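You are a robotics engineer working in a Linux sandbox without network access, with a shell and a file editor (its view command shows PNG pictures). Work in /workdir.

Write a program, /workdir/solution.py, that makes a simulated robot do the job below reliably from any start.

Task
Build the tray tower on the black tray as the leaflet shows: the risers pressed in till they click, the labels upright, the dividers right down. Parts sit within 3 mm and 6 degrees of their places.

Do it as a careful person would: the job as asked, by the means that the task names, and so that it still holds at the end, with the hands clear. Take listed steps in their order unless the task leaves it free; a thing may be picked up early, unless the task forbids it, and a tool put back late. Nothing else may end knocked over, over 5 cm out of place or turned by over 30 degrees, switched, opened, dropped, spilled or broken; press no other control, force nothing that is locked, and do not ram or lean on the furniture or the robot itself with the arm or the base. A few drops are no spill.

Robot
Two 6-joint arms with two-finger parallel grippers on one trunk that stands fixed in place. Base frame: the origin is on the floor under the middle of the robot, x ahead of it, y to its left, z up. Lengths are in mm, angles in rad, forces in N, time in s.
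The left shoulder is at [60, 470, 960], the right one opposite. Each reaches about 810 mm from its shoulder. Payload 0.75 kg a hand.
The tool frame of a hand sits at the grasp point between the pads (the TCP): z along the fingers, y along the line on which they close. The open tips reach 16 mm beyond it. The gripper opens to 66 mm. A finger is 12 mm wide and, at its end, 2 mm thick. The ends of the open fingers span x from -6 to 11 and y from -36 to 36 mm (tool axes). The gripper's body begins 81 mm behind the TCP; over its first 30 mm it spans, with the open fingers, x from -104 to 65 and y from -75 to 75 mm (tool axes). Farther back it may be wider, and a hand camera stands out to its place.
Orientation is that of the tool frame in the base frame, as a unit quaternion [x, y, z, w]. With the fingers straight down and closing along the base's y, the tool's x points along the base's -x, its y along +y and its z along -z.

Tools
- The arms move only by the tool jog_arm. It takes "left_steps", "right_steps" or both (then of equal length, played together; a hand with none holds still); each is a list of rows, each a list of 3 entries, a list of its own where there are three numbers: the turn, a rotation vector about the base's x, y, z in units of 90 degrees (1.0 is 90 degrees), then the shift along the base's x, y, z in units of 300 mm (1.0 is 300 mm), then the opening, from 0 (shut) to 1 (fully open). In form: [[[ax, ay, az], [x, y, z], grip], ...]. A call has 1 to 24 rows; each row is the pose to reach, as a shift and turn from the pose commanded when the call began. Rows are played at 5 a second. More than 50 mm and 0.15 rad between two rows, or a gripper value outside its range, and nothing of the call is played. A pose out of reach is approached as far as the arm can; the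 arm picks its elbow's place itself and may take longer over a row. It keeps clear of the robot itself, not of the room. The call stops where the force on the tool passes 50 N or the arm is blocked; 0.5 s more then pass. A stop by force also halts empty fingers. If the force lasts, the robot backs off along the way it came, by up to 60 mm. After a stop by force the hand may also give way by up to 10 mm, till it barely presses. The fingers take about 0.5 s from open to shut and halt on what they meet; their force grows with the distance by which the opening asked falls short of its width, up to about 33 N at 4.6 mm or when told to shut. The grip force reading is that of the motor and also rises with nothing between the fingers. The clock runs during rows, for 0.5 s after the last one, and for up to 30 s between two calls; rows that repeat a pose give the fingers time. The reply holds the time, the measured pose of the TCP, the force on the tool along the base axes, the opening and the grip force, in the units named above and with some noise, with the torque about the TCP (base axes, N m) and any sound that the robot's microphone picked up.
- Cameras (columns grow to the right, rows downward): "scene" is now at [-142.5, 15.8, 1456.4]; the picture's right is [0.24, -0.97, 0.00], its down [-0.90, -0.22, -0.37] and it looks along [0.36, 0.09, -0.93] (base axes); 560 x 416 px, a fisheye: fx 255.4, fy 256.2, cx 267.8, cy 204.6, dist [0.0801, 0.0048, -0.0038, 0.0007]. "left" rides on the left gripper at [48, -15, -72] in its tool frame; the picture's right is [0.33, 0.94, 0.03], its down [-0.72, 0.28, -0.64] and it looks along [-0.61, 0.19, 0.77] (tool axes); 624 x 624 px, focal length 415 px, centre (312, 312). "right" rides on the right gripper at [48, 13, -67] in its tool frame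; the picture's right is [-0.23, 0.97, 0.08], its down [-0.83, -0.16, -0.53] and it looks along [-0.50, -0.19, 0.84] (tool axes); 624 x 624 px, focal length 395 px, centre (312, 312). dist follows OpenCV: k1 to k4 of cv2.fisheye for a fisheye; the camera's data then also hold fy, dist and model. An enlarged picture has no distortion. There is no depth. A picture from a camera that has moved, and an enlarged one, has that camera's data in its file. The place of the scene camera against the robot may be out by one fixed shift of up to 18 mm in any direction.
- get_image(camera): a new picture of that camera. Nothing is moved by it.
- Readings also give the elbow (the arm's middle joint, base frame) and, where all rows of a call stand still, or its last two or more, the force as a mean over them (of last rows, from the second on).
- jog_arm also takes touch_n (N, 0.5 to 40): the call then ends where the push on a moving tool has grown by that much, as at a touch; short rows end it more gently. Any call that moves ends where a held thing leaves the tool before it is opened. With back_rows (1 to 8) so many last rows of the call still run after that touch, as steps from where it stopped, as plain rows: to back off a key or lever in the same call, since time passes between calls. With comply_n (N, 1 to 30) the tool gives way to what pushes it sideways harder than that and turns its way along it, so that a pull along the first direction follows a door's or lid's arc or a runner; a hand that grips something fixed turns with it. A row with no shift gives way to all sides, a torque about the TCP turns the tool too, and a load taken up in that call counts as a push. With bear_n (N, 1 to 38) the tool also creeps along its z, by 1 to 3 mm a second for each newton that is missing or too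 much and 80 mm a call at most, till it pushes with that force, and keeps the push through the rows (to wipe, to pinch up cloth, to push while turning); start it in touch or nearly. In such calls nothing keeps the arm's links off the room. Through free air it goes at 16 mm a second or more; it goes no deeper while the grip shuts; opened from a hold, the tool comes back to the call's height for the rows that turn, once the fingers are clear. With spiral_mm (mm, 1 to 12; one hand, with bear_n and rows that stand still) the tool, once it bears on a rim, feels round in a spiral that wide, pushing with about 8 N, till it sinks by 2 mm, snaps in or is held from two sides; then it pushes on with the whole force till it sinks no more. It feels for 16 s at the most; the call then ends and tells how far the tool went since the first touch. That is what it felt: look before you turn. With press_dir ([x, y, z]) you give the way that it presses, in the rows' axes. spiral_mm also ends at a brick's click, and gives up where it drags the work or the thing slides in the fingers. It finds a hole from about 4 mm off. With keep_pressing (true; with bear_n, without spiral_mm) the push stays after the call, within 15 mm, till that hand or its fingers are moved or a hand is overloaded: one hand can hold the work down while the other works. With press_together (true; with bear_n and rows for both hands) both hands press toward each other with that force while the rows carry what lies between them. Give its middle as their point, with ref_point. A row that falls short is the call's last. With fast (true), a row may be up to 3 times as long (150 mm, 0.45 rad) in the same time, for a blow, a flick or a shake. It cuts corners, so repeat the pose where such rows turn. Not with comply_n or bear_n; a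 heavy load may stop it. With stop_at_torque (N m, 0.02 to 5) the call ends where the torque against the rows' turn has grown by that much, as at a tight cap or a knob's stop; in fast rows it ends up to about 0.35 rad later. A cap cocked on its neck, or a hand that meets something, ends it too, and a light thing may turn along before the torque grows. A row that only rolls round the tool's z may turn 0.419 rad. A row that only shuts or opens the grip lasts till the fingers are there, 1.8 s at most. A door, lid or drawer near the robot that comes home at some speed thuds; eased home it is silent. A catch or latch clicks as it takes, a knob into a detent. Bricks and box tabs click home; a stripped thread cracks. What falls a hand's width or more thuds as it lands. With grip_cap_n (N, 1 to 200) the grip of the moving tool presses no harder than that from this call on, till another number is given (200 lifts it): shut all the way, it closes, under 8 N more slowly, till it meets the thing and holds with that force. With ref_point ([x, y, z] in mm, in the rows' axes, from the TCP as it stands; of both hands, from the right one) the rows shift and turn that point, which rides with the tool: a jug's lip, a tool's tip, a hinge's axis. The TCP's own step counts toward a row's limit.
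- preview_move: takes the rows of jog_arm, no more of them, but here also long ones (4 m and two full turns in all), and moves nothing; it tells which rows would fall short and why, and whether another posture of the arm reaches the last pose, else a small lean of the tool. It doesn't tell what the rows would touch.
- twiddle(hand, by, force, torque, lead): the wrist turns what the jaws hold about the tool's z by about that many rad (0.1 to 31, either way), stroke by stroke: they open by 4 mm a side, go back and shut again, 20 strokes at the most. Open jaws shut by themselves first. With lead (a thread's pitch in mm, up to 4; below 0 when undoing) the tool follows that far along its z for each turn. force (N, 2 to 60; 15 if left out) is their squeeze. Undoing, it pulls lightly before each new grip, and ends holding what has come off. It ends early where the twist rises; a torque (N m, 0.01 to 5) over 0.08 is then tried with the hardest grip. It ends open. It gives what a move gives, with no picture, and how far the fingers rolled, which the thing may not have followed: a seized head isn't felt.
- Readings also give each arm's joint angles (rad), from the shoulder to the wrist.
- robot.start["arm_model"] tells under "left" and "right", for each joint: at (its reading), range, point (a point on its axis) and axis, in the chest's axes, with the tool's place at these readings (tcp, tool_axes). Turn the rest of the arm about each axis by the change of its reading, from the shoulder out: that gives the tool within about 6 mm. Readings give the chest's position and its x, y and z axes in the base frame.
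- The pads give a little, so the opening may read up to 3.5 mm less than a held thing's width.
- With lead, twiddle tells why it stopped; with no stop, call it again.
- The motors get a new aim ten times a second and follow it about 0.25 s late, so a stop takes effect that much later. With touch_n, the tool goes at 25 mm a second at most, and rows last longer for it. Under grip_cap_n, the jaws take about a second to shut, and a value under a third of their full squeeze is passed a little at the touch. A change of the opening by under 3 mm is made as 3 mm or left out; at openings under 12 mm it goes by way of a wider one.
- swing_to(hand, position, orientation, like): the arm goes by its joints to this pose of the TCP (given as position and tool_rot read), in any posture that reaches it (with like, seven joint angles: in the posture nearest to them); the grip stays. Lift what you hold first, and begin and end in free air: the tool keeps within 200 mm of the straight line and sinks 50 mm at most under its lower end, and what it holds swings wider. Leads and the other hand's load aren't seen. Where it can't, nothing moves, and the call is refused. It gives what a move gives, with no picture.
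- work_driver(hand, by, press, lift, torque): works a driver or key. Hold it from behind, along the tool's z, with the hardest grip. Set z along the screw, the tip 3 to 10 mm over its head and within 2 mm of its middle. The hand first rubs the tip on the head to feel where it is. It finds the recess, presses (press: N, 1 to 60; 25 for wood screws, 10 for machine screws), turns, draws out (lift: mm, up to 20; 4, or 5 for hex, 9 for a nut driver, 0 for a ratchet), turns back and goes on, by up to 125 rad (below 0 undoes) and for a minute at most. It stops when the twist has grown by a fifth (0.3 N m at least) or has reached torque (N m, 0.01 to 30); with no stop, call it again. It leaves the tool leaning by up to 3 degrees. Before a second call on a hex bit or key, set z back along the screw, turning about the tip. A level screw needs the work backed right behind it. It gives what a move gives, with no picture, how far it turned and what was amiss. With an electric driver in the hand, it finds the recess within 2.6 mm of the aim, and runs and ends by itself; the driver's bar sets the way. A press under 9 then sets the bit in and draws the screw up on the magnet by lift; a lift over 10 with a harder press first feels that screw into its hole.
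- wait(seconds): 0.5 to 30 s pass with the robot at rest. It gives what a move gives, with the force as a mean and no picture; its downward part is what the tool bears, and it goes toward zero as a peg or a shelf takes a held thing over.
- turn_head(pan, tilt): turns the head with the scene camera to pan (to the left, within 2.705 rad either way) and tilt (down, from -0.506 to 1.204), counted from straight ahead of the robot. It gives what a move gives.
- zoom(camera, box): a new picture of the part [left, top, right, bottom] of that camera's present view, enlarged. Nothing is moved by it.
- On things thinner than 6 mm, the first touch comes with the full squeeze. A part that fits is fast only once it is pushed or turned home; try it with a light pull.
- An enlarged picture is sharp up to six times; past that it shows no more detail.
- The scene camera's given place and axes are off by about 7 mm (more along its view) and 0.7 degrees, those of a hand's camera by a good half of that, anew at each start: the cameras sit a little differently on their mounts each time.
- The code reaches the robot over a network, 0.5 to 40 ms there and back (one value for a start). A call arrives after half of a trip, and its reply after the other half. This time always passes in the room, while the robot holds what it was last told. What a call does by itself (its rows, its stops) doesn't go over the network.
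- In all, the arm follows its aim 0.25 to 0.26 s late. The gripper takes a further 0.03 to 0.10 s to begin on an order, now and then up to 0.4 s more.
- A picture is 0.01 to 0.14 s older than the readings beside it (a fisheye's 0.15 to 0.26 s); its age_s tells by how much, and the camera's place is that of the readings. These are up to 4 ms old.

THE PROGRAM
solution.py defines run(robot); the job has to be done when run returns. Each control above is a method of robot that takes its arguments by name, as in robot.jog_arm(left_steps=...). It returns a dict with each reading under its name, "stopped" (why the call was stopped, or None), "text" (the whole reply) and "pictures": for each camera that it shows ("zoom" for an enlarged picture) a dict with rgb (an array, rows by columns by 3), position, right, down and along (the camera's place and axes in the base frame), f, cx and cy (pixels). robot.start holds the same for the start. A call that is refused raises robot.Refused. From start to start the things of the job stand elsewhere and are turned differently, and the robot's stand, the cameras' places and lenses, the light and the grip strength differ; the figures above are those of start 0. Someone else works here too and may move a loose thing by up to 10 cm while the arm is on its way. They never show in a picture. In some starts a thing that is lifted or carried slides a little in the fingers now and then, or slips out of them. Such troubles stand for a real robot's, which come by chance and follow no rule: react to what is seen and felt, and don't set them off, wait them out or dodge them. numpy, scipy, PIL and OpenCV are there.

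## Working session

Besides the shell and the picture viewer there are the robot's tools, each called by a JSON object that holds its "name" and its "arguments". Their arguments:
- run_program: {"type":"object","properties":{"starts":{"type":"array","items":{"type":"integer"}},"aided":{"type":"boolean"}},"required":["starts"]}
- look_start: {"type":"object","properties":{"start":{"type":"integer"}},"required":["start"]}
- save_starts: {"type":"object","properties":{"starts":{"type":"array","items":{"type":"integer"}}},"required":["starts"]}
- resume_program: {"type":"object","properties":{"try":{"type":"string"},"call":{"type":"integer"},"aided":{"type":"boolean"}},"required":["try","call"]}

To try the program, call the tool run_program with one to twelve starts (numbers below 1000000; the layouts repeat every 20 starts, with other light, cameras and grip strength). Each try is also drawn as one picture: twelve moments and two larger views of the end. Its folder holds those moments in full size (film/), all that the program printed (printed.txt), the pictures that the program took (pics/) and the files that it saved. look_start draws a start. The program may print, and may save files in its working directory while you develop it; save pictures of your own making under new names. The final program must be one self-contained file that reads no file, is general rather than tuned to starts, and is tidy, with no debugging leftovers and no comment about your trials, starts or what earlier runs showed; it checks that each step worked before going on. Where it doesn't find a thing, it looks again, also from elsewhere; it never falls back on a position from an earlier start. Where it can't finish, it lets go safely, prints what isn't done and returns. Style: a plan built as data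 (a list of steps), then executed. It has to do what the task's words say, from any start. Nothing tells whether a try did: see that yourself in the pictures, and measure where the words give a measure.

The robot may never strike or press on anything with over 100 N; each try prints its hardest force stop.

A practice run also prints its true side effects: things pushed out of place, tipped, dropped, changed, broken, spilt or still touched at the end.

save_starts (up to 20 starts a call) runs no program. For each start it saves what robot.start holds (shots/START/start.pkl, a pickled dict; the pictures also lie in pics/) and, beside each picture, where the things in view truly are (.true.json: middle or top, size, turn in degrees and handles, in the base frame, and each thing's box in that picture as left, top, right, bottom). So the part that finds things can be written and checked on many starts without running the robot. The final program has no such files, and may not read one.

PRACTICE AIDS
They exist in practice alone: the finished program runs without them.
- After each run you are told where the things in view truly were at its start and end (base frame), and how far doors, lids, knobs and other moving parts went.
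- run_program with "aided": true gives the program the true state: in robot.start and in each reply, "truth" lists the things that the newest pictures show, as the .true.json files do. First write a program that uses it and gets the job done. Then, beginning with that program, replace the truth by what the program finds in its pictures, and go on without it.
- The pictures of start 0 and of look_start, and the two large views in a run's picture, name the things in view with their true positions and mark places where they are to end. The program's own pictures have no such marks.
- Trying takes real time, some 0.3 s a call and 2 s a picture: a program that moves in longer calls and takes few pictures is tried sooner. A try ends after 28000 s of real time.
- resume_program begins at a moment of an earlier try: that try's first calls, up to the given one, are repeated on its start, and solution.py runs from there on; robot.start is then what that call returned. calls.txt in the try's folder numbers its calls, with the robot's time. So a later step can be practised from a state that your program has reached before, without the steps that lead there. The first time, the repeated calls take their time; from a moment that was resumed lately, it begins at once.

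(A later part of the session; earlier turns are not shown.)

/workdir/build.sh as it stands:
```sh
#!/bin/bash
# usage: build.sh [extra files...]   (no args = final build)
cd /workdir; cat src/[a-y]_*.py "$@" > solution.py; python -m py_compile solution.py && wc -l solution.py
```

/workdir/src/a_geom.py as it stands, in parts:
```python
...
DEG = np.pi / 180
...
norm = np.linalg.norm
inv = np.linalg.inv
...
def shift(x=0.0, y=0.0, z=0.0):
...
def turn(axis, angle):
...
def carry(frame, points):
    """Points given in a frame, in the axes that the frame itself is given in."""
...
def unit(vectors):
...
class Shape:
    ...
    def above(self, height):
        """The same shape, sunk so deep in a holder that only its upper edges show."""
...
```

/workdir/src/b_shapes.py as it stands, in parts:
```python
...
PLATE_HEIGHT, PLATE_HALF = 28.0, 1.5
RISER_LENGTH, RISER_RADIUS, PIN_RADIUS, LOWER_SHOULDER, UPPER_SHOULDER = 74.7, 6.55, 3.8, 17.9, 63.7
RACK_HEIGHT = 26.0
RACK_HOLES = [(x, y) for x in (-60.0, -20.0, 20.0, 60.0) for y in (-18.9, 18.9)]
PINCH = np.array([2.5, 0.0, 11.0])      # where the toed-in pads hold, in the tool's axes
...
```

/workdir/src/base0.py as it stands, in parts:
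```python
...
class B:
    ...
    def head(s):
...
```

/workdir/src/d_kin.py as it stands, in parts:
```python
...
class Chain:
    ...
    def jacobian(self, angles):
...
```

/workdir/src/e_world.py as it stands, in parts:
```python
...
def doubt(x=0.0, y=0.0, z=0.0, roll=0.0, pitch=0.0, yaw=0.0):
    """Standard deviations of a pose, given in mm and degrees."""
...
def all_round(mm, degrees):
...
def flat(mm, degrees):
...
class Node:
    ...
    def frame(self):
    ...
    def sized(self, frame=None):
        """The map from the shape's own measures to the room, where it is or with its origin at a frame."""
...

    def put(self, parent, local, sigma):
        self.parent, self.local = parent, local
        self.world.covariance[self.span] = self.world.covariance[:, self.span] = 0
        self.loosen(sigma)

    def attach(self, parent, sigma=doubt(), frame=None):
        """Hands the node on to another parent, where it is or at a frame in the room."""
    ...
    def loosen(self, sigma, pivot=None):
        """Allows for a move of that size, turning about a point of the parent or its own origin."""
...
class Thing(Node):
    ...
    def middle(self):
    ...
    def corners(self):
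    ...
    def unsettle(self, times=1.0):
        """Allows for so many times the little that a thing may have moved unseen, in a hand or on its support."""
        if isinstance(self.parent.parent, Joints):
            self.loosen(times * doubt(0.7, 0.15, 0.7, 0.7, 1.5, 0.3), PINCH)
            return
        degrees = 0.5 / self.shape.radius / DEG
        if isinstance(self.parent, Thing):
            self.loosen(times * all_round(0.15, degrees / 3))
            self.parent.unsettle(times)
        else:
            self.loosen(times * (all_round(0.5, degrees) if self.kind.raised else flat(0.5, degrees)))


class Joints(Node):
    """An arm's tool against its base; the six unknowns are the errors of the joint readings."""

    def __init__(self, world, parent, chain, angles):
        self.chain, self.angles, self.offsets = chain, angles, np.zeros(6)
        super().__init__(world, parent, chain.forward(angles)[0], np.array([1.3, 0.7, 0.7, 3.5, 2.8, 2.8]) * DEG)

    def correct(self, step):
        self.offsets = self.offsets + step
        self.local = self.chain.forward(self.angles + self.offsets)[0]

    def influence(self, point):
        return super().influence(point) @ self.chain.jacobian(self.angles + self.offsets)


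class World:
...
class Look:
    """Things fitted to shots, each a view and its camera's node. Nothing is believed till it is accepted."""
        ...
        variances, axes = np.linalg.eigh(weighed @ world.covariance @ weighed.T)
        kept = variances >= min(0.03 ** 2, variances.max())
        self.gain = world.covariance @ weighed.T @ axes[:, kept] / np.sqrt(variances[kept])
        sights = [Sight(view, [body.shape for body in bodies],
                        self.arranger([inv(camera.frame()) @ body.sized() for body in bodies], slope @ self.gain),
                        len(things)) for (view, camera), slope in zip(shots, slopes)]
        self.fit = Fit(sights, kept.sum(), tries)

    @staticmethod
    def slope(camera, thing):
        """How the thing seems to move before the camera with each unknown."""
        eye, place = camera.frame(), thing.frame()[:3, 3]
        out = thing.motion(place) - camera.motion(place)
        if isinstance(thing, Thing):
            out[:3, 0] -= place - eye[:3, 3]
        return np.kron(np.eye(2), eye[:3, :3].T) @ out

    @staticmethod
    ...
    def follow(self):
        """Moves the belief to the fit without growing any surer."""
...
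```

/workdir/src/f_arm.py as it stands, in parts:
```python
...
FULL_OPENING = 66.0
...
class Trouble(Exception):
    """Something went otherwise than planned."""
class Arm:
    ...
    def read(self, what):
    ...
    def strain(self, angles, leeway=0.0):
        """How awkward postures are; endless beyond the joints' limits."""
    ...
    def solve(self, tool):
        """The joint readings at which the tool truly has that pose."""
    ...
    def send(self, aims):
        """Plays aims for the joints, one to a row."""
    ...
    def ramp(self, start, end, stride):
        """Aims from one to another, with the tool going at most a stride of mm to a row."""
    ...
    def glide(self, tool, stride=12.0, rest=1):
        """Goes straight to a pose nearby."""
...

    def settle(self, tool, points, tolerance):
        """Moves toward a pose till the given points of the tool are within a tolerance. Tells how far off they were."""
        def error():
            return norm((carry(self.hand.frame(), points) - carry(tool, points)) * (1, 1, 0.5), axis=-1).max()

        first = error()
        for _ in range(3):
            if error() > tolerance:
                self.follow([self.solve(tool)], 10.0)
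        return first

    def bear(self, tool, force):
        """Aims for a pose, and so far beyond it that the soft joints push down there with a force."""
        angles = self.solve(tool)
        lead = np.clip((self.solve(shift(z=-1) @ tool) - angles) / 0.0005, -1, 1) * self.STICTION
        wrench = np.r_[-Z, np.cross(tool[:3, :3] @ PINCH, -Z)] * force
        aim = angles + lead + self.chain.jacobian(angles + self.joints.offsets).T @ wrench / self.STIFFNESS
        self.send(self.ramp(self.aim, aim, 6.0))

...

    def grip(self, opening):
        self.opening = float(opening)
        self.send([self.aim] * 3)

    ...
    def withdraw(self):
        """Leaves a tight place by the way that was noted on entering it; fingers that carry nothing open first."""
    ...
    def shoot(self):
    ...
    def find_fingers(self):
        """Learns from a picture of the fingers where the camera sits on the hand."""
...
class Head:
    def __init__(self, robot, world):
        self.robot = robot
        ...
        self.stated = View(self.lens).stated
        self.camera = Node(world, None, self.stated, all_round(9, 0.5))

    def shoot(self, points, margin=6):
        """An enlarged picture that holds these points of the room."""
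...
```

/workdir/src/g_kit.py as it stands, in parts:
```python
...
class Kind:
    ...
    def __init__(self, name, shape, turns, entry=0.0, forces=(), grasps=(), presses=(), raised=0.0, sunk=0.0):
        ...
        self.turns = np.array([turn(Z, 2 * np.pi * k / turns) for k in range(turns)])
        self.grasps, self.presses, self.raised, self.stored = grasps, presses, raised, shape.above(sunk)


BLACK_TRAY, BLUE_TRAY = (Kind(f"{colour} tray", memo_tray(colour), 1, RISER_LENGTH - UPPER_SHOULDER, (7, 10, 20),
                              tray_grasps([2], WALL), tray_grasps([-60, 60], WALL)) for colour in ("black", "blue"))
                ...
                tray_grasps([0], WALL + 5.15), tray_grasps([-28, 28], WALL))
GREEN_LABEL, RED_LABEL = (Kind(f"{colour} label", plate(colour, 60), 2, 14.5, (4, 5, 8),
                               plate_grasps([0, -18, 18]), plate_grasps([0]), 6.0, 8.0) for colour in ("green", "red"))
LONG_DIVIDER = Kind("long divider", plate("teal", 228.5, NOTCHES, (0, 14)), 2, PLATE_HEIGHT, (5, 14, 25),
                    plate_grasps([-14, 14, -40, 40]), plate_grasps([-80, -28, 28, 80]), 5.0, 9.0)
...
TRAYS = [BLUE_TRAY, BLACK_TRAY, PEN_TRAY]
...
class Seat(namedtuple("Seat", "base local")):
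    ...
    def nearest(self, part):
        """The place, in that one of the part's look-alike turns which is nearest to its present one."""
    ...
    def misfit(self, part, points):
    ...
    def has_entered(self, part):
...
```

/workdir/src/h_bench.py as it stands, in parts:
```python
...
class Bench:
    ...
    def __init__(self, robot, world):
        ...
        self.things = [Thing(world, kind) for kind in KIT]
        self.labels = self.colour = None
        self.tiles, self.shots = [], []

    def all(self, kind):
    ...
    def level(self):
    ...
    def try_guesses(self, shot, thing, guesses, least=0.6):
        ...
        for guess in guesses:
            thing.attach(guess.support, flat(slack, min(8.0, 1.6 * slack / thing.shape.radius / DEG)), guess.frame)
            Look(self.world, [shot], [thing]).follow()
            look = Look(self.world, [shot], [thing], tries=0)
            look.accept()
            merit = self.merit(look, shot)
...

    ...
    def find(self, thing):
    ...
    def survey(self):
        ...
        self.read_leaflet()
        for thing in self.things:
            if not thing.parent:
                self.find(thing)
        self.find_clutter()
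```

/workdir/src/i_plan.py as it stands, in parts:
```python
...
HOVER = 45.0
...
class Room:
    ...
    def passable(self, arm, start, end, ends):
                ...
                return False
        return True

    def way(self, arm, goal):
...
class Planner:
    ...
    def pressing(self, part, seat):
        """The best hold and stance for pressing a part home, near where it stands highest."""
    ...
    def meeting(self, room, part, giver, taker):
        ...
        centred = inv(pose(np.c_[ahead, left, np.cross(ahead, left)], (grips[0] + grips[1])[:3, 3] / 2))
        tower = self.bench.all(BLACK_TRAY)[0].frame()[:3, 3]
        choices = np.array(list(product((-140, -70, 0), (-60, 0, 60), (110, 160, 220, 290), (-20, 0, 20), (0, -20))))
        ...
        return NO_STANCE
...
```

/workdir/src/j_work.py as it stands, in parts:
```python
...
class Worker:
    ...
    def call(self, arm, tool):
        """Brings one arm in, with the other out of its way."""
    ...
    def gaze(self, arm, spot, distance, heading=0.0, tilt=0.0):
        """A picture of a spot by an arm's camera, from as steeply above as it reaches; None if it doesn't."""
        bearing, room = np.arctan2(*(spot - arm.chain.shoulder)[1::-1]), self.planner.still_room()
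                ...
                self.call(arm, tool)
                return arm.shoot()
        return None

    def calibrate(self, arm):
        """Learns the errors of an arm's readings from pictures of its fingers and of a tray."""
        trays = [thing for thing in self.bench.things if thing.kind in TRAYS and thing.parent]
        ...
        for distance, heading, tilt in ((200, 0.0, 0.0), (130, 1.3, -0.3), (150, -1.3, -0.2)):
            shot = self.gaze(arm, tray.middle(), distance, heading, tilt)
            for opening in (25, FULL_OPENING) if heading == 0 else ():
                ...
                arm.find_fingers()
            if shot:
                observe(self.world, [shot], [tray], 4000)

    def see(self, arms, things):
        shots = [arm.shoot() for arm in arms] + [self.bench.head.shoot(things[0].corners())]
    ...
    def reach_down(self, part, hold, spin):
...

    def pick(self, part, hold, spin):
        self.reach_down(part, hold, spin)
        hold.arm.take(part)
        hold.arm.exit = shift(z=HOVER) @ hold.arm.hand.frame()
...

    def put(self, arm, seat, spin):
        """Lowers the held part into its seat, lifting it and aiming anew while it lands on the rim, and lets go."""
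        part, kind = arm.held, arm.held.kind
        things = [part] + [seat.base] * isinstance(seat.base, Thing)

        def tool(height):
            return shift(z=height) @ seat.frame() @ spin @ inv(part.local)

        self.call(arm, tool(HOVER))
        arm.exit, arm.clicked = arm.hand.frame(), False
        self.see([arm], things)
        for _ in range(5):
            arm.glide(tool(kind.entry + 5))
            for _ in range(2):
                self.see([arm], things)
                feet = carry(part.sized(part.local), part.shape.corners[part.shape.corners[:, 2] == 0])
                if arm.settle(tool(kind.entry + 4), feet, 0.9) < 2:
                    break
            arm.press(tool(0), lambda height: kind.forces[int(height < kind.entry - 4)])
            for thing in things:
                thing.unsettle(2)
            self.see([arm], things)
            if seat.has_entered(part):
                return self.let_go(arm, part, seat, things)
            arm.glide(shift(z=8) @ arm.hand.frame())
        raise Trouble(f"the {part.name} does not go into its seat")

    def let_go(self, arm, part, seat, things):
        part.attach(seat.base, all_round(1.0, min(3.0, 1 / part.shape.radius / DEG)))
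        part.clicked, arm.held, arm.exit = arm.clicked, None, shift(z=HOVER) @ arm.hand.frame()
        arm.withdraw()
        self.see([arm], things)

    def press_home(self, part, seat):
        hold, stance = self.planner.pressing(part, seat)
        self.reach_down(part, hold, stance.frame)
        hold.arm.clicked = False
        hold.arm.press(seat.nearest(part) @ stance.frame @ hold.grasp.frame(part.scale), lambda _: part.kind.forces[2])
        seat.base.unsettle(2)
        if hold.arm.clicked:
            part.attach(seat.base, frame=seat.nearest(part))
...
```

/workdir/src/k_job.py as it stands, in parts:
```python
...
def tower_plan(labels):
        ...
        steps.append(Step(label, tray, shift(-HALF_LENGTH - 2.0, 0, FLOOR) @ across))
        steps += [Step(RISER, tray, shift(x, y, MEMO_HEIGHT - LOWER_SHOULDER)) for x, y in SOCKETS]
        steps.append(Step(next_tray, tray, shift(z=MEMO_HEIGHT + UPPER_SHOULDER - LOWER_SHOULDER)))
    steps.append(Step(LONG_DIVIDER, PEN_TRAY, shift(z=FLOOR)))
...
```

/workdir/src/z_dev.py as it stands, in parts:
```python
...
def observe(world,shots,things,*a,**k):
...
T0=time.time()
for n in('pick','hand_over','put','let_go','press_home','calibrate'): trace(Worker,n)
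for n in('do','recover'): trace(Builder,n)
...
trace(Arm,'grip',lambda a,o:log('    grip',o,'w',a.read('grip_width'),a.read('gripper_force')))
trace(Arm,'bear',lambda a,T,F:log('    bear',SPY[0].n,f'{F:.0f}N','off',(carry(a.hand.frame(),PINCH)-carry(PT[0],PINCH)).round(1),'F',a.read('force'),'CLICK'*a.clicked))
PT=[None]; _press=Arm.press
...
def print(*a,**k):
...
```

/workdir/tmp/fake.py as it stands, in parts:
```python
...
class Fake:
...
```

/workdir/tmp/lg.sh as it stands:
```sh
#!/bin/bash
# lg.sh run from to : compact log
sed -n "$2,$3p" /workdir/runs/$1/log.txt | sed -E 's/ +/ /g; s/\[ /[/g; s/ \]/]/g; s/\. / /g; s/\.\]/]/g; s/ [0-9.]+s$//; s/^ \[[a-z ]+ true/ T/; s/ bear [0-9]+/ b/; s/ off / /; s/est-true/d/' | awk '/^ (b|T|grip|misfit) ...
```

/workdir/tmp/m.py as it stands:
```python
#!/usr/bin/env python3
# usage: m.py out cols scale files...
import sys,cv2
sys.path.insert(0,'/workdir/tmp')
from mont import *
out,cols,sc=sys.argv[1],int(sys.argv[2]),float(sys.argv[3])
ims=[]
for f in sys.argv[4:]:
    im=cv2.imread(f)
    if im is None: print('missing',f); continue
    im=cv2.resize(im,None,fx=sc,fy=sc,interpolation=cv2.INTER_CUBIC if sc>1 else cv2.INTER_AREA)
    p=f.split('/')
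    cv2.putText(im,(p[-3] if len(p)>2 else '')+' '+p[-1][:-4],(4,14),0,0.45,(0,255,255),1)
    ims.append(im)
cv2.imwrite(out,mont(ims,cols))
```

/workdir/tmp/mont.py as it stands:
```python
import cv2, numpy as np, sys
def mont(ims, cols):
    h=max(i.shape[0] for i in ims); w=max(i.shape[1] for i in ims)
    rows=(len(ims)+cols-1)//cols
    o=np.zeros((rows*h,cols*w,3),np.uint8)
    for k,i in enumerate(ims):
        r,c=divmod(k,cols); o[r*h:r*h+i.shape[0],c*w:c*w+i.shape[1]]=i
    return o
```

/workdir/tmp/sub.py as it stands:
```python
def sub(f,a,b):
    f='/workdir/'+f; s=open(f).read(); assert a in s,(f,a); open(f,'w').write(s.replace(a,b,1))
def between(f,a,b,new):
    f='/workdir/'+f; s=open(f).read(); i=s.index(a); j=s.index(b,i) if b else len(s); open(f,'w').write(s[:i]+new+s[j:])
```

```bash
cd /workdir; cat > tmp/t15.py <<'E'
from dev import *
M=pickle.load(open(sys.argv[1]+'/moves.pkl','rb'))
for a,b in zip(sys.argv[2::2],sys.argv[3::2]):
  for m in M:
    if int(a)<=m['n']<=int(b): print(m['n'],m['rows'],'dcmd',' '.join(f'{v:5.0f}' for v in (m['a1']-m['a0'])*1e3),'| dq',' '.join(f'{v:5.0f}' for v in (m['q1']-m['q0'])*1e3),'| lag',' '.join(f'{v:5.1f}' for v in (m['a1']-m['q1'])*1e3))
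  print()
E
python tmp/t15.py runs/013_start15 57 66 119 130 820 836
```

```text
57 5 dcmd     9    68   -31   -15   -32     8 | dq     5    74   -38   -14   -27     4 | lag   0.6   5.7   0.1  -2.9  -2.5   0.2
60 2 dcmd    -7   -26    16    -3    -0    -9 | dq    -2    -0    -2    -3     5    -8 | lag  -2.2 -14.0  12.1  -1.5  -8.5   1.8
61 3 dcmd     3    26     6     2   -11     8 | dq     0     2     2     1    -8     6 | lag   0.5  12.7   9.9  -0.5  -6.2  -0.4
62 1 dcmd     0     1     6    -0    -5     0 | dq    -1     2     4     2    -8    -2 | lag   1.5  11.6  11.8  -3.1  -3.4   1.6
63 1 dcmd     0     5     5    -0    -9     0 | dq    -1     6     7    -0   -13     2 | lag   2.9  10.6  10.0  -2.9  -0.2  -0.2
64 1 dcmd     1     8     1    -0   -10     1 | dq     1     8     1    -2    -2     4 | lag   2.9  10.7  10.2  -1.5  -8.0  -2.5
65 1 dcmd     1    10    -4    -0    -6     1 | dq     1     9    -1    -1    -3     5 | lag   2.4  11.7   7.9  -0.6 -11.1  -6.3
66 1 dcmd     0    10    -6    -0    -5     0 | dq    -0    -0     1     1    -5    -0 | lag   2.6  22.3   1.3  -1.5 -11.6  -5.7

119 4 dcmd    19    33    37   -56   -82    33 | dq    20    37    12   -47   -69    21 | lag  -4.1   7.8  19.2  -7.7 -15.2   9.3
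122 3 dcmd   -13   -25     9    -6   -11     6 | dq    -5     1    12   -16   -12    21 | lag  -4.7 -13.8   3.2   7.9  -1.4 -11.9
123 2 dcmd    -2    -2   -15    14     8   -21 | dq    -2    -1    -4    10     2   -17 | lag  -3.2 -12.8  -4.8   1.5   2.9  -1.3
126 5 dcmd     2    21    30     3   -26     1 | dq     0    -0    21     6   -25    -6 | lag  -1.8   9.2   3.5  -0.8   1.9   3.7
127 2 dcmd    -2     9     4     1   -13    -2 | dq    -3     5     0     3    -6    -6 | lag  -0.1  13.0   7.6  -3.2  -5.3   8.6
128 1 dcmd     1     5     4    -1    -5     1 | dq    -1     0     7     3   -16    -2 | lag   1.2  17.3   4.7  -6.7   5.7  12.3
129 1 dcmd     1    -1    10    -1     0     1 | dq     0    -0    13     0    -5     1 | lag   1.7  16.8   2.5  -7.7  10.9  12.3
130 1 dcmd     0    10    -7    -1   -11     1 | dq     1     4    -5    -3     3     4 | lag   1.4  23.1   0.5  -6.0  -2.5   9.5

820 2 dcmd     2   -14    38   -23   -29    22 | dq     1   -16    46   -25   -27    20 | lag   3.7 -10.4  -1.8  -0.3   1.2   4.5
821 2 dcmd     1    26   -20     6    10     1 | dq     3     1    -4    -2     6    13 | lag   0.4  12.7 -10.2   5.3   0.7  -8.6
822 2 dcmd    -9     1    -4     3    -8   -18 | dq    -6    -1    -2     5    -5   -13 | lag   0.6  13.5  -7.7   0.3   0.1  -1.8
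825 2 dcmd     1     2    -6     8    10    -6 | dq     0    -0     1     0    -1    -6 | lag  -2.3  14.1 -13.0  10.2   7.9  -3.2
826 2 dcmd     1     2    -7     8     5    -0 | dq     0     0    -6     9     2    -2 | lag  -2.0  13.8  -6.9   0.8   5.9  -0.8
827 2 dcmd     2     3    17    -5    -9    13 | dq     0     0     0    -0    -1    12 | lag   0.3  15.0  10.6  -3.1  -5.1  -1.7
828 1 dcmd    -0     3     1     5     3    -3 | dq    -0     7     2     3     4    -2 | lag   0.4  11.0  10.0  -1.0  -5.7  -3.2
829 1 dcmd    -0     3    11    -5   -16    13 | dq    -0     2     8     1   -13     3 | lag   0.6  12.4  12.7  -7.9  -8.7   6.7
830 1 dcmd    -1     2     9    -1    -9     7 | dq    -0     1     7    -1    -7     8 | lag   0.2  14.0  14.9  -7.6 -10.4   5.4
831 1 dcmd    -0     3     7     0    -6     4 | dq    -0    -0    10    -1    -7     8 | lag   0.1  17.0  11.6  -6.6  -8.7   1.9
832 1 dcmd    -0     5     5    -0    -6     5 | dq    -0     5     6    -1    -8     7 | lag   0.0  17.0  10.5  -5.4  -6.8  -0.1
833 1 dcmd    -0     3     8    -2    -9     7 | dq     0    -2    15    -2   -13    11 | lag  -0.4  22.0   3.3  -4.5  -2.0  -3.6
834 1 dcmd    -0     4     5    -1    -7     5 | dq     0     4     7    -2    -6     7 | lag  -0.9  22.4   1.5  -3.5  -2.4  -5.2
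835 1 dcmd    -0     5     5    -2    -8     6 | dq    -0     9    -0     1    -2     1 | lag  -0.7  18.6   6.6  -6.2  -8.5   0.7
836 1 dcmd    -0     5     6    -2    -9     8 | dq     0     4     1    -3    -7     8 | lag  -1.2  18.8  11.7  -5.4 -10.9   0.5
```

```bash
cd /workdir; tmp/lg.sh 013_start15 325 372; tmp/lg.sh 013_start15 402 406; echo; grep -B1 "^= " runs/013_start15/log.txt | grep misfit | tr -s ' ' | tr '\n' ';'; python tmp/m.py tmp/o.png 2 0.5 runs/013_start15/L012*.jpg runs/013_start15/L013*.jpg runs/013_start15/L022*.jpg runs/013_start15/L054*.jpg runs/013_start15/L085*.jpg runs/013_start15/L134*.jpg
```

```text
> 440 478.4 r488 put left
 L077 444 |x|=1.7 ris:694/0.94 blu:818/0.94 T [436 -107 927] yaw 1.0 tilt 1 d [0.5 3.7 1.6] lean 1.5];
 L078 447 |x|=0.9 ris:675/0.91 blu:1001/0.90 T [438 -106 903] yaw 2.0 tilt 0 d [0.3 4.6 1.5] lean 0.5];
 L079 452 |x|=1.0 ris:666/0.89 blu:1008/0.88 T [438 -107 901] yaw 2.0 tilt 1 d [0.8 4.3 2.2] lean 0.1]; b 0N [-0.6 1.4 17.8] F0.9 ; b 0N [-0.5 1.3 16.4] F0.2 ; b 1N [-0.1 0.7 14.4] F1.1 ; b 2N [0.1 0.8 12] F3.9 ; b 2N [0.3 0.1 7.8] F3.2 ; b 2N [0.5 -0.3 6.8] F6.1 ; b 4N [0.4 -0.3 5.5] F8 ; b 4N [0.5 -0.4 4.8] F10.8 ; b 7N [-0.9 1.6 3.7] F11.5 ; b 7N [-1.3 2.6 4.1] F9.5 ; b 11N [-1.2 2.4 4] F13.5 ; b 13N [-1.2 1.8 3.6] F17 ;
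 L080 470 |x|=1.3 ris:502/0.90 blu:1122/0.87 T [435 -106 882] yaw 1.0 tilt 3 d [0.7 4 2.3] lean 1.6]; misfit [-0.3 -0 4.1] rise 4.2 lean 1.6;
> 470 505.5 r538 let_go left riser grip 26.1 w 25.7 0.1;
 L081 474 |x|=0.8 ris:572/0.91 blu:936/0.92 T [435 -106 883] yaw 2.0 tilt 2 d [0.8 4.1 1.6] lean 1.9]; misfit [-0.1 -0.1 4.2] rise 4.4 lean 1.9;
> 474 509.3 r544 press_home riser
 L082 480 |x|=0.7 ris:525/0.87 T [435 -106 883] yaw 2.0 tilt 2 d [0.7 4.1 1.5] lean 2.2];
 L083 483 |x|=0.3 ris:575/0.88 T [435 -106 883] yaw 2.0 tilt 2 d [0.7 4.1 1.6] lean 2.2]; grip 0 w 5.9 20.9; b 0N [1.7 2.6 4] F11.3 ; b 2N [1.1 0.3 2.4] F11 ;
 ! 488 533.0 jog_arm None ['heard: snap'] b 2N [0.4 -0.3 -0] F12.5 CLICK;
> 489 533.7 r569 let_go right riser grip 20.6 w 20.9 0.1;
 L084 493 |x|=0.5 ris:533/0.82 blu:1458/0.88 T [436 -107 879] yaw 1.0 tilt 0 d [0.8 4.1 1.7] lean 0.2]; misfit [0.2 -0.1 0.4] rise 0.4 lean 0.2;
= 493 536.7 r573 do riser[85.1 94.55 21.2]
> 493 536.7 r573 pick riser l14@[0 0 54]
 L085 499 |x|=4.3 ris:459/0.92 WIDE T [588 358 786] yaw 90.0 tilt 0 d [8 1.8 1.2] lean 0.4];
 L086 502 |x|=0.5 ris:499/0.93 T [588 358 786] yaw 90.0 tilt 0 d [7.7 1.5 1.5] lean 0.2];
> 540 583.2 r643 pick riser l14@[0 0 54]
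 L093 543 |x|=4.3 ris:515/0.76 WIDE T [550 393 786] yaw -16.0 tilt 0 d [9.7 2 2.3] lean 2.0];
 L094 546 |x|=0.5 ris:583/0.79 T [550 393 786] yaw -16.0 tilt 0 d [9.7 2.2 2] lean 1.7];
 misfit [0.9 0.1 0.5] rise 0.5 lean 1.5; misfit [-0.1 -0.2 0.8] rise 0.9 lean 0.7; misfit [0.1 0.2 1.2] rise 1.3 lean 0.2; misfit [-0.1 -0.2 1.7] rise 1.8 lean 1.2; misfit [0. 0.2 0.9] rise 0.9 lean 0.1; misfit [-0.7 0.1 1.6] rise 1.8 lean 0.1; misfit [ 0.8 -0.5 0.3] rise 0.4 lean 0.3; misfit [ 0.2 -0.1 0.4] rise 0.4 lean 0.2; misfit [0.2 0.1 1.2] rise 1.3 lean 1.0; misfit [ 0.2 -0.3 0.6] rise 0.6 lean 0.2; misfit [0.1 0. 0.9] rise 1.1 lean 1.3; misfit [-0. -0.7 1.4] rise 1.7 lean 0.1; misfit [ 0.1 0.4 -0.2] rise 0.6 lean 0.5; misfit [-0.2 -1. 0.4] rise 0.4 lean 0.3;
```

View /workdir/tmp/o.png

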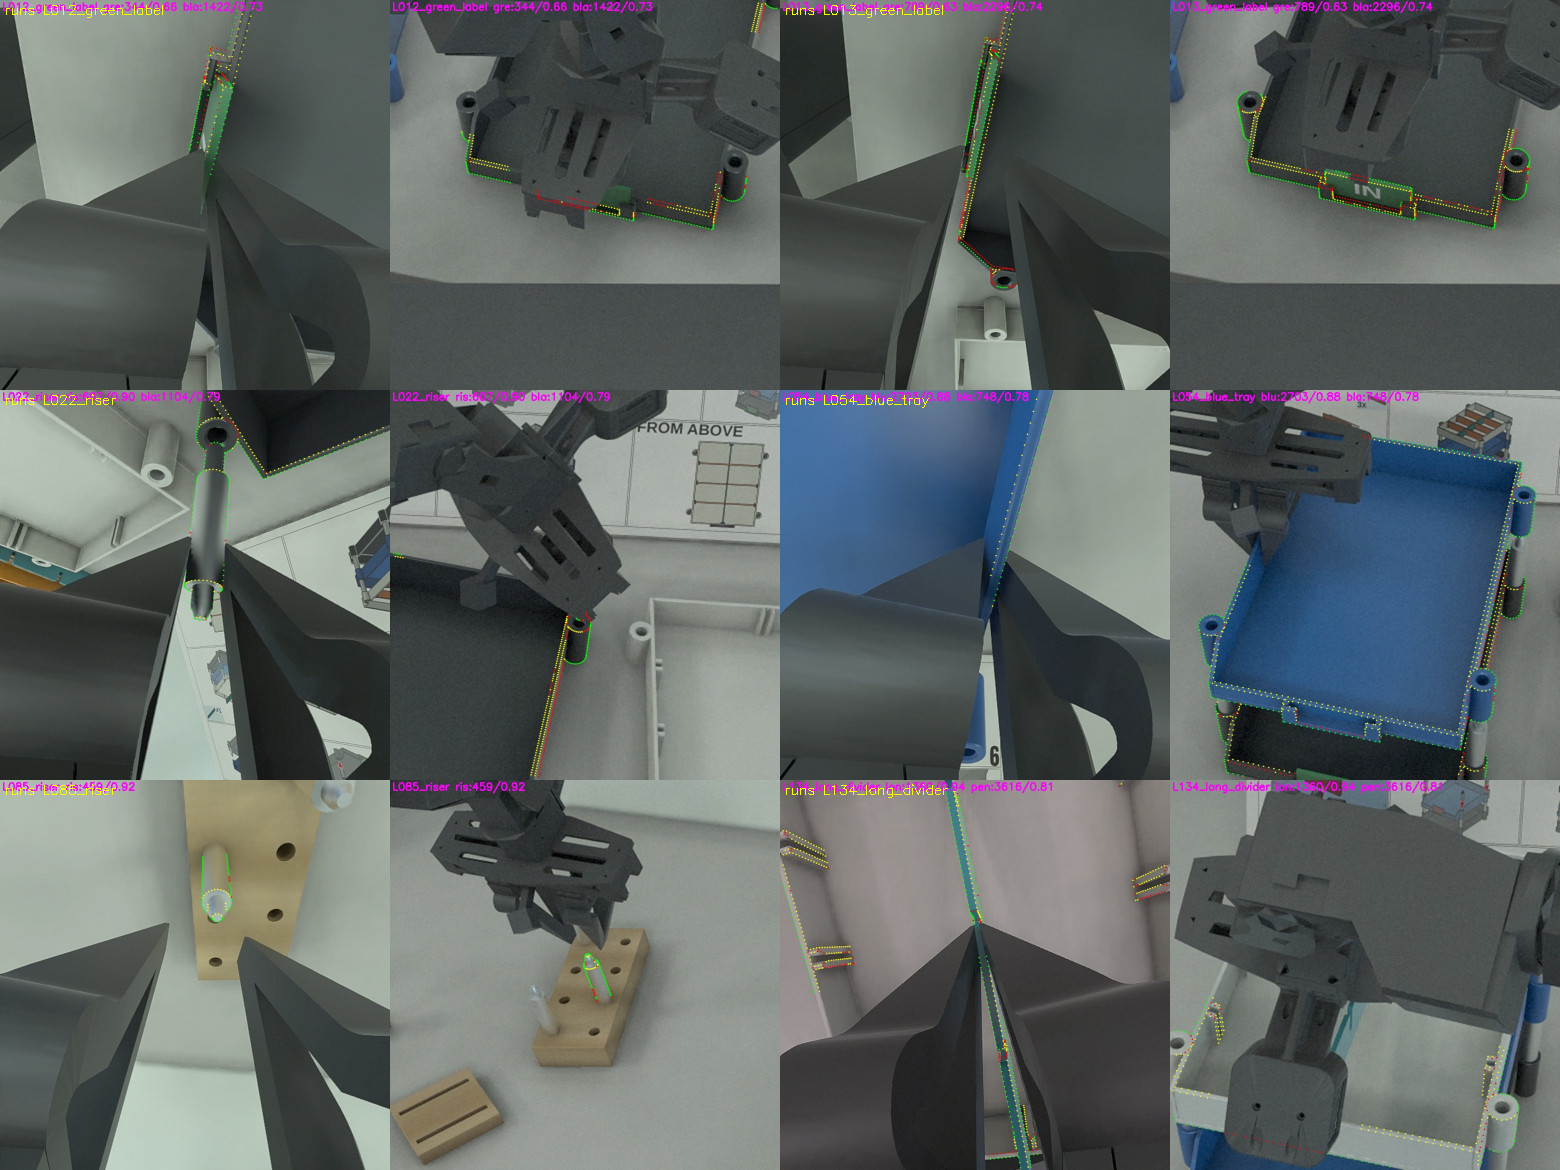

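```bash
cd /workdir; PYTHONPATH=tmp python - <<'E'
from sub import *
sub('src/h_bench.py','''            Look(self.world, [shot], [thing]).follow()
''','''            Look(self.world, [shot], [thing]).follow()
            thing.loosen(flat(300, 3))      # the guess came from the same camera, so it is no evidence
''')
sub('src/f_arm.py','all_round(9, 0.5)','all_round(11, 0.6)')
between('src/f_arm.py','    def bear(','    def grip(','''    def bear(self, tool, force, stride):
        """Aims for a pose, and so far beyond it that the soft joints push down there with a force."""
        angles = self.solve(tool)
        lead = np.clip((self.solve(shift(z=-1) @ tool) - angles) / 0.0005, -1, 1) * self.STICTION
        wrench = np.r_[-Z, np.cross(tool[:3, :3] @ PINCH, -Z)] * force
        aim = angles + lead + self.chain.jacobian(angles + self.joints.offsets).T @ wrench / self.STIFFNESS
        self.send(self.ramp(self.aim, aim, stride))

    def press(self, tool, limit, beyond=0.0, sway=0 * X):
        """Pushes straight down to a pose or some mm beyond, harder where it sticks, up to a force or a click.

        Where it sticks well short of the pose, it also sways from side to side, ever wider.
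        """
        def offset():
            return carry(self.hand.frame(), PINCH) - carry(tool, PINCH)

        force, trim, step, stalls, height = 0.0, np.zeros(3), 3.0, 0, offset()[2]
        while height > 1 - beyond and not self.clicked:
            aside = sway * stalls * (-1) ** stalls * (height > 3 and stalls < 7)
            goal = trim + aside + max(height - step, -beyond - 1) * Z
            self.bear(shift(*goal) @ tool, force, 2.0 if aside.any() else 6.0)
            gained, height = height - offset()[2], min(height, offset()[2])
            stalls = stalls + 1 if gained < 0.8 else 0
            if stalls > 1 and force >= limit and not aside.any():
                break
            trim = np.clip(trim - 0.6 * offset() * (1, 1, 0), -3 - force / 2, 3 + force / 2)
            force = np.clip(force + (2.5 + force / 8 if stalls else (step - gained) / 2), 0, limit)
            step = np.clip(2 * gained, 1.0, 5.0)
        if stalls or beyond:
            self.send(self.ramp(self.aim, self.angles, 15.0))

''')
between('src/j_work.py','    def put(',None,'''    def put(self, arm, seat, spin):
        """Lowers the held part into its seat, lifting it and aiming anew while it lands on the rim.

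        A plate goes in with one corner first, which is then moved up to the end of the slot.
        """
        part, kind = arm.held, arm.held.kind
        things = [part] + [seat.base] * isinstance(seat.base, Thing)

        def tool(height, dip=0.0, along=0.0):
            slanted = shift(along, 0, height) @ turn(Y, dip / part.shape.high[0])
            return seat.frame() @ spin @ slanted @ inv(part.local)

        def feet():
            return carry(part.sized(part.local), part.shape.corners[part.shape.corners[:, 2] == 0])

        self.call(arm, tool(HOVER))
        arm.exit, arm.clicked = arm.hand.frame(), False
        self.see([arm], things)
        dip = min((-kind.dip, kind.dip), key=lambda dip: arm.strain(arm.solve(tool(kind.entry, dip))))
        for _ in range(5):
            arm.glide(tool(kind.entry + kind.dip + 5, dip, -dip / 3))
            self.see([arm], things)
            arm.settle(tool(kind.entry + kind.dip + 4, dip, -dip / 3), feet(), 0.9)
            if dip:
                arm.press(tool(kind.entry, dip, -dip / 3), kind.forces[0])
                arm.glide(tool(kind.entry - 1, dip, dip / 3))
            arm.press(tool(kind.entry - 7, 0.0, dip / 4), kind.forces[0])
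            part.unsettle(2)
            self.see([arm], things)
            if seat.has_entered(part):
                return self.push_in(arm, seat, tool(0), kind.forces[1])
            arm.glide(shift(z=8) @ arm.hand.frame())
        raise Trouble(f"the {part.name} does not go into its seat")

    def push_in(self, arm, seat, tool, force):
        """Pushes the held part down its seat, lets go of it and looks how far it has got."""
        part = arm.held
        arm.press(tool, force, 4.0, seat.frame()[:3, 0] * part.kind.dip / 4)
        if arm.clicked or seat.misfit(part, (0, 0, 0))[2] < 2:
            part.attach(seat.base, all_round(0.7, 0.7 / part.shape.radius / DEG), seat.nearest(part))
        else:
            part.attach(seat.base, doubt(0.7, 0.7, 2, 3, 3, 0.5))
        part.clicked, arm.held, arm.exit = arm.clicked, None, shift(z=HOVER) @ arm.hand.frame()
        arm.withdraw()
        part.unsettle()
        self.see([arm], [part] + [seat.base] * isinstance(seat.base, Thing))

    def press_home(self, part, seat):
        hold, stance = self.planner.pressing(part, seat)
        self.reach_down(part, hold, stance.frame)
        part.attach(hold.arm.hand)
        hold.arm.held, hold.arm.clicked = part, False
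        self.push_in(hold.arm, seat, seat.nearest(part) @ stance.frame @ hold.grasp.frame(part.scale), part.kind.forces[2])
''')
between('src/f_arm.py','    def settle(','    def bear(','''    def settle(self, tool, points, tolerance):
        """Moves toward a pose till the given points of the tool are within a tolerance."""
        for _ in range(3):
            if norm((carry(self.hand.frame(), points) - carry(tool, points)) * (1, 1, 0.5), axis=-1).max() > tolerance:
                self.follow([self.solve(tool)], 10.0)

''')
sub('src/j_work.py','''    def pick(self, part, hold, spin):
''','''    def pick(self, part, hold, spin):
        part.unsettle(5)
''')
between('src/j_work.py','''        """Learns the errors of an arm's''','    def see(','''        """Learns the errors of an arm's readings from pictures of its fingers, a tray near it and the black tray."""
        trays = [thing for thing in self.bench.things if thing.kind in TRAYS and thing.parent]
        near, black = min(trays, key=lambda tray: norm(tray.middle() - arm.chain.shoulder)), self.bench.tower
        for tray, distance, heading, tilt in ((near, 200, 0.0, 0.0), (near, 130, 1.3, -0.3), (near, 150, -1.3, -0.2),
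                                              (black, 260, -0.5, 0.0), (black, 150, 0.7, 0.0)):
            shot = self.gaze(arm, tray.middle(), distance, heading, tilt)
            for opening in (25, FULL_OPENING) if heading == 0 else ():
                arm.grip(opening)
                arm.find_fingers()
            if shot:
                observe(self.world, [arm.shoot()], [tray], 4000)

''')
sub('src/j_work.py','''        """A picture of a spot by an arm's camera, from as steeply above as it reaches; None if it doesn't."""''','''        """Turns an arm's camera on a spot, from as steeply above as it reaches. Tells whether it does."""''')
sub('src/j_work.py','''                return arm.shoot()
        return None''','''                return True
        return False''')
sub('src/j_work.py','shot = self.gaze(','reached = self.gaze(')
sub('src/j_work.py','            if shot:\n','            if reached:\n')
sub('src/h_bench.py','''        self.labels = self.colour = None
''','''        self.tower, = self.all(BLACK_TRAY)
        self.labels = self.colour = None
''')
sub('src/i_plan.py','self.bench.all(BLACK_TRAY)[0]','self.bench.tower')
between('src/e_world.py','        degrees = 0.5 /','\n\nclass Joints','''        sigma = times * all_round(0.5, 0.5 / self.shape.radius / DEG)
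        if isinstance(self.parent, Thing):
            self.loosen(sigma / 4 if self.fitted else sigma)
            self.parent.unsettle(times)
        else:
            self.loosen(sigma if self.kind.raised else sigma * (1, 1, 0, 0, 0, 1))
''')
sub('src/g_kit.py','''        self.grasps, self.presses, self.raised, self.stored = grasps, presses, raised, shape.above(sunk)
''','''        self.grasps, self.presses, self.raised, self.stored = grasps, presses, raised, shape.above(sunk)
        self.dip = 4.0 if shape.high[1] == PLATE_HALF else 0.0      # by how much one corner goes ahead
''')
s=open('src/g_kit.py').read().replace('(5, 14, 25)','(4, 6, 12)').replace('(7, 10, 20)','(7, 8, 14)').replace('(4, 5, 8)','(4, 5, 7)'); open('src/g_kit.py','w').write(s)
sub('src/k_job.py','MEMO_HEIGHT - LOWER_SHOULDER','RISER_SEAT')
sub('src/k_job.py','MEMO_HEIGHT + UPPER_SHOULDER - LOWER_SHOULDER','STOREY')
sub('src/b_shapes.py','RACK_HEIGHT = 26.0\n','RISER_SEAT, STOREY = 22.0, 86.4\nRACK_HEIGHT = 26.0\n')
sub('src/z_dev.py',"'let_go'","'push_in'")
sub('src/z_dev.py',"lambda a,T,F:","lambda a,T,F,st:")
E
cat > tmp/t13.py <<'E'
from fake import *
for n in map(int,sys.argv[1:]):
    r=Fake(n); w=World(); A=[Arm(r,w,s) for s in('left','right')]; b=Bench(r,w)
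    for a in A: a.base.local=shift(z=-3000)
    b.survey(); sd=np.sqrt(np.diag(w.covariance)); print(n,round(w.scale,3),sd[0].round(4),round(max(r.truth[0]['size'])/242.3,3),sd[b.head.camera.span],b.level(),[t.name for t in b.things if not t.parent])
E
./build.sh src/z_dev.py; cd tmp; export OMP_NUM_THREADS=1; python t13.py 10 15 & python t13.py 1 3; wait
```

```text
1976 solution.py
10 0.96 0.0183 1.007 [10.87 10.87 10.17  0.    0.    0.01] 767.5193285556188 []
15 0.935 0.0202 0.929 [10.91 10.91 10.62  0.    0.    0.01] 743.5968146997367 ['riser', 'riser', 'riser', 'riser', 'riser']
1 1.061 0.0204 1.069 [10.91 10.91 10.53  0.    0.    0.01] 749.8334988143113 ['riser', 'riser', 'riser', 'riser', 'riser']
3 0.876 0.0178 0.924 [10.87 10.87 10.08  0.    0.    0.01] 773.0847802563233 []
```

```bash
cd /workdir; PYTHONPATH=tmp python - <<'E'
from sub import *
sub('src/h_bench.py','''            thing.loosen(flat(300, 3))      # the guess came from the same camera, so it is no evidence
''','')
sub('src/h_bench.py','''flat(slack, min(8.0, 1.6 * slack / thing.shape.radius / DEG)), guess.frame)
''','''flat(500, min(8.0, 1.6 * slack / thing.shape.radius / DEG)), guess.frame)
            Look.spot(shot[1], thing, slack)
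''')
sub('src/e_world.py','''    @staticmethod
    def arranger(''','''    @classmethod
    def spot(cls, camera, thing, slack):
        """Notes that a thing lies within some mm of the camera's ray on which it is believed to be."""
        world, ray = thing.world, unit(carry(inv(camera.frame()), thing.frame()[:3, 3]))
        slope = np.cross(np.eye(3), ray) @ cls.slope(camera, thing)[:3]
        shared = world.covariance @ slope.T
        world.covariance -= shared @ inv(slope @ shared + slack ** 2 * np.eye(3)) @ shared.T

    @staticmethod
    def arranger(''')
E
./build.sh src/z_dev.py; cd tmp; export OMP_NUM_THREADS=1; python t13.py 10 15 0 2 4 5 6 7 9 & python t13.py 1 3 11 12 13 14 16 18 19; wait
```

```text
1984 solution.py
10 0.999 0.0204 1.007 [10.95 10.95 10.59  0.    0.    0.01] 751.6166018640586 []
15 0.93 0.0203 0.929 [10.95 10.95 10.61  0.    0.    0.01] 746.2081268637228 []
0 0.942 0.0202 0.929 [10.95 10.95 10.6   0.    0.    0.01] 747.1901604568811 []
2 0.945 0.0201 0.933 [10.95 10.95 10.58  0.    0.    0.01] 747.2849373460054 []
4 1.071 0.0204 1.073 [10.95 10.95 10.57  0.    0.    0.01] 753.3317648816876 []
5 0.944 0.0203 0.929 [10.95 10.95 10.61  0.    0.    0.01] 746.9157447599827 []
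6 1.002 0.0203 1.011 [10.95 10.95 10.59  0.    0.    0.01] 750.8356715632871 []
7 1.018 0.0204 0.995 [10.95 10.95 10.6   0.    0.    0.01] 751.2249183488639 []
9 1.021 0.0204 1.019 [10.95 10.95 10.6   0.    0.    0.01] 751.8136748174708 []
1 1.053 0.0204 1.069 [10.95 10.95 10.57  0.    0.    0.01] 753.1308300095204 []
3 0.937 0.0202 0.924 [10.96 10.96 10.6   0.    0.    0.01] 747.0068875158769 ['blue tray']
11 0.953 0.0202 0.953 [10.96 10.96 10.58  0.    0.    0.01] 747.7306749228244 ['riser']
12 1.019 0.0205 1.032 [10.96 10.96 10.61  0.    0.    0.01] 751.4536281968934 ['riser']
13 1.044 0.0205 1.036 [10.95 10.95 10.59  0.    0.    0.01] 754.4296028245425 []
14 1.022 0.0205 1.007 [10.95 10.95 10.6   0.    0.    0.01] 751.4319611490304 []
16 0.939 0.0203 0.937 [10.95 10.95 10.62  0.    0.    0.01] 747.238357167246 []
18 0.983 0.0204 0.978 [10.95 10.95 10.61  0.    0.    0.01] 749.2751942480847 []
19 0.969 0.0204 0.978 [10.95 10.95 10.63  0.    0.    0.01] 748.0266271322915 []
```

```bash
cd /workdir; PYTHONPATH=tmp python - <<'E'
from sub import *
sub('src/h_bench.py','''        for thing in self.things:
            if not thing.parent:
                self.find(thing)
''','''        for thing in self.things * 2:
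            if not thing.parent:
                self.find(thing)
''')
E
./build.sh src/z_dev.py
```

```text
1984 solution.py
```

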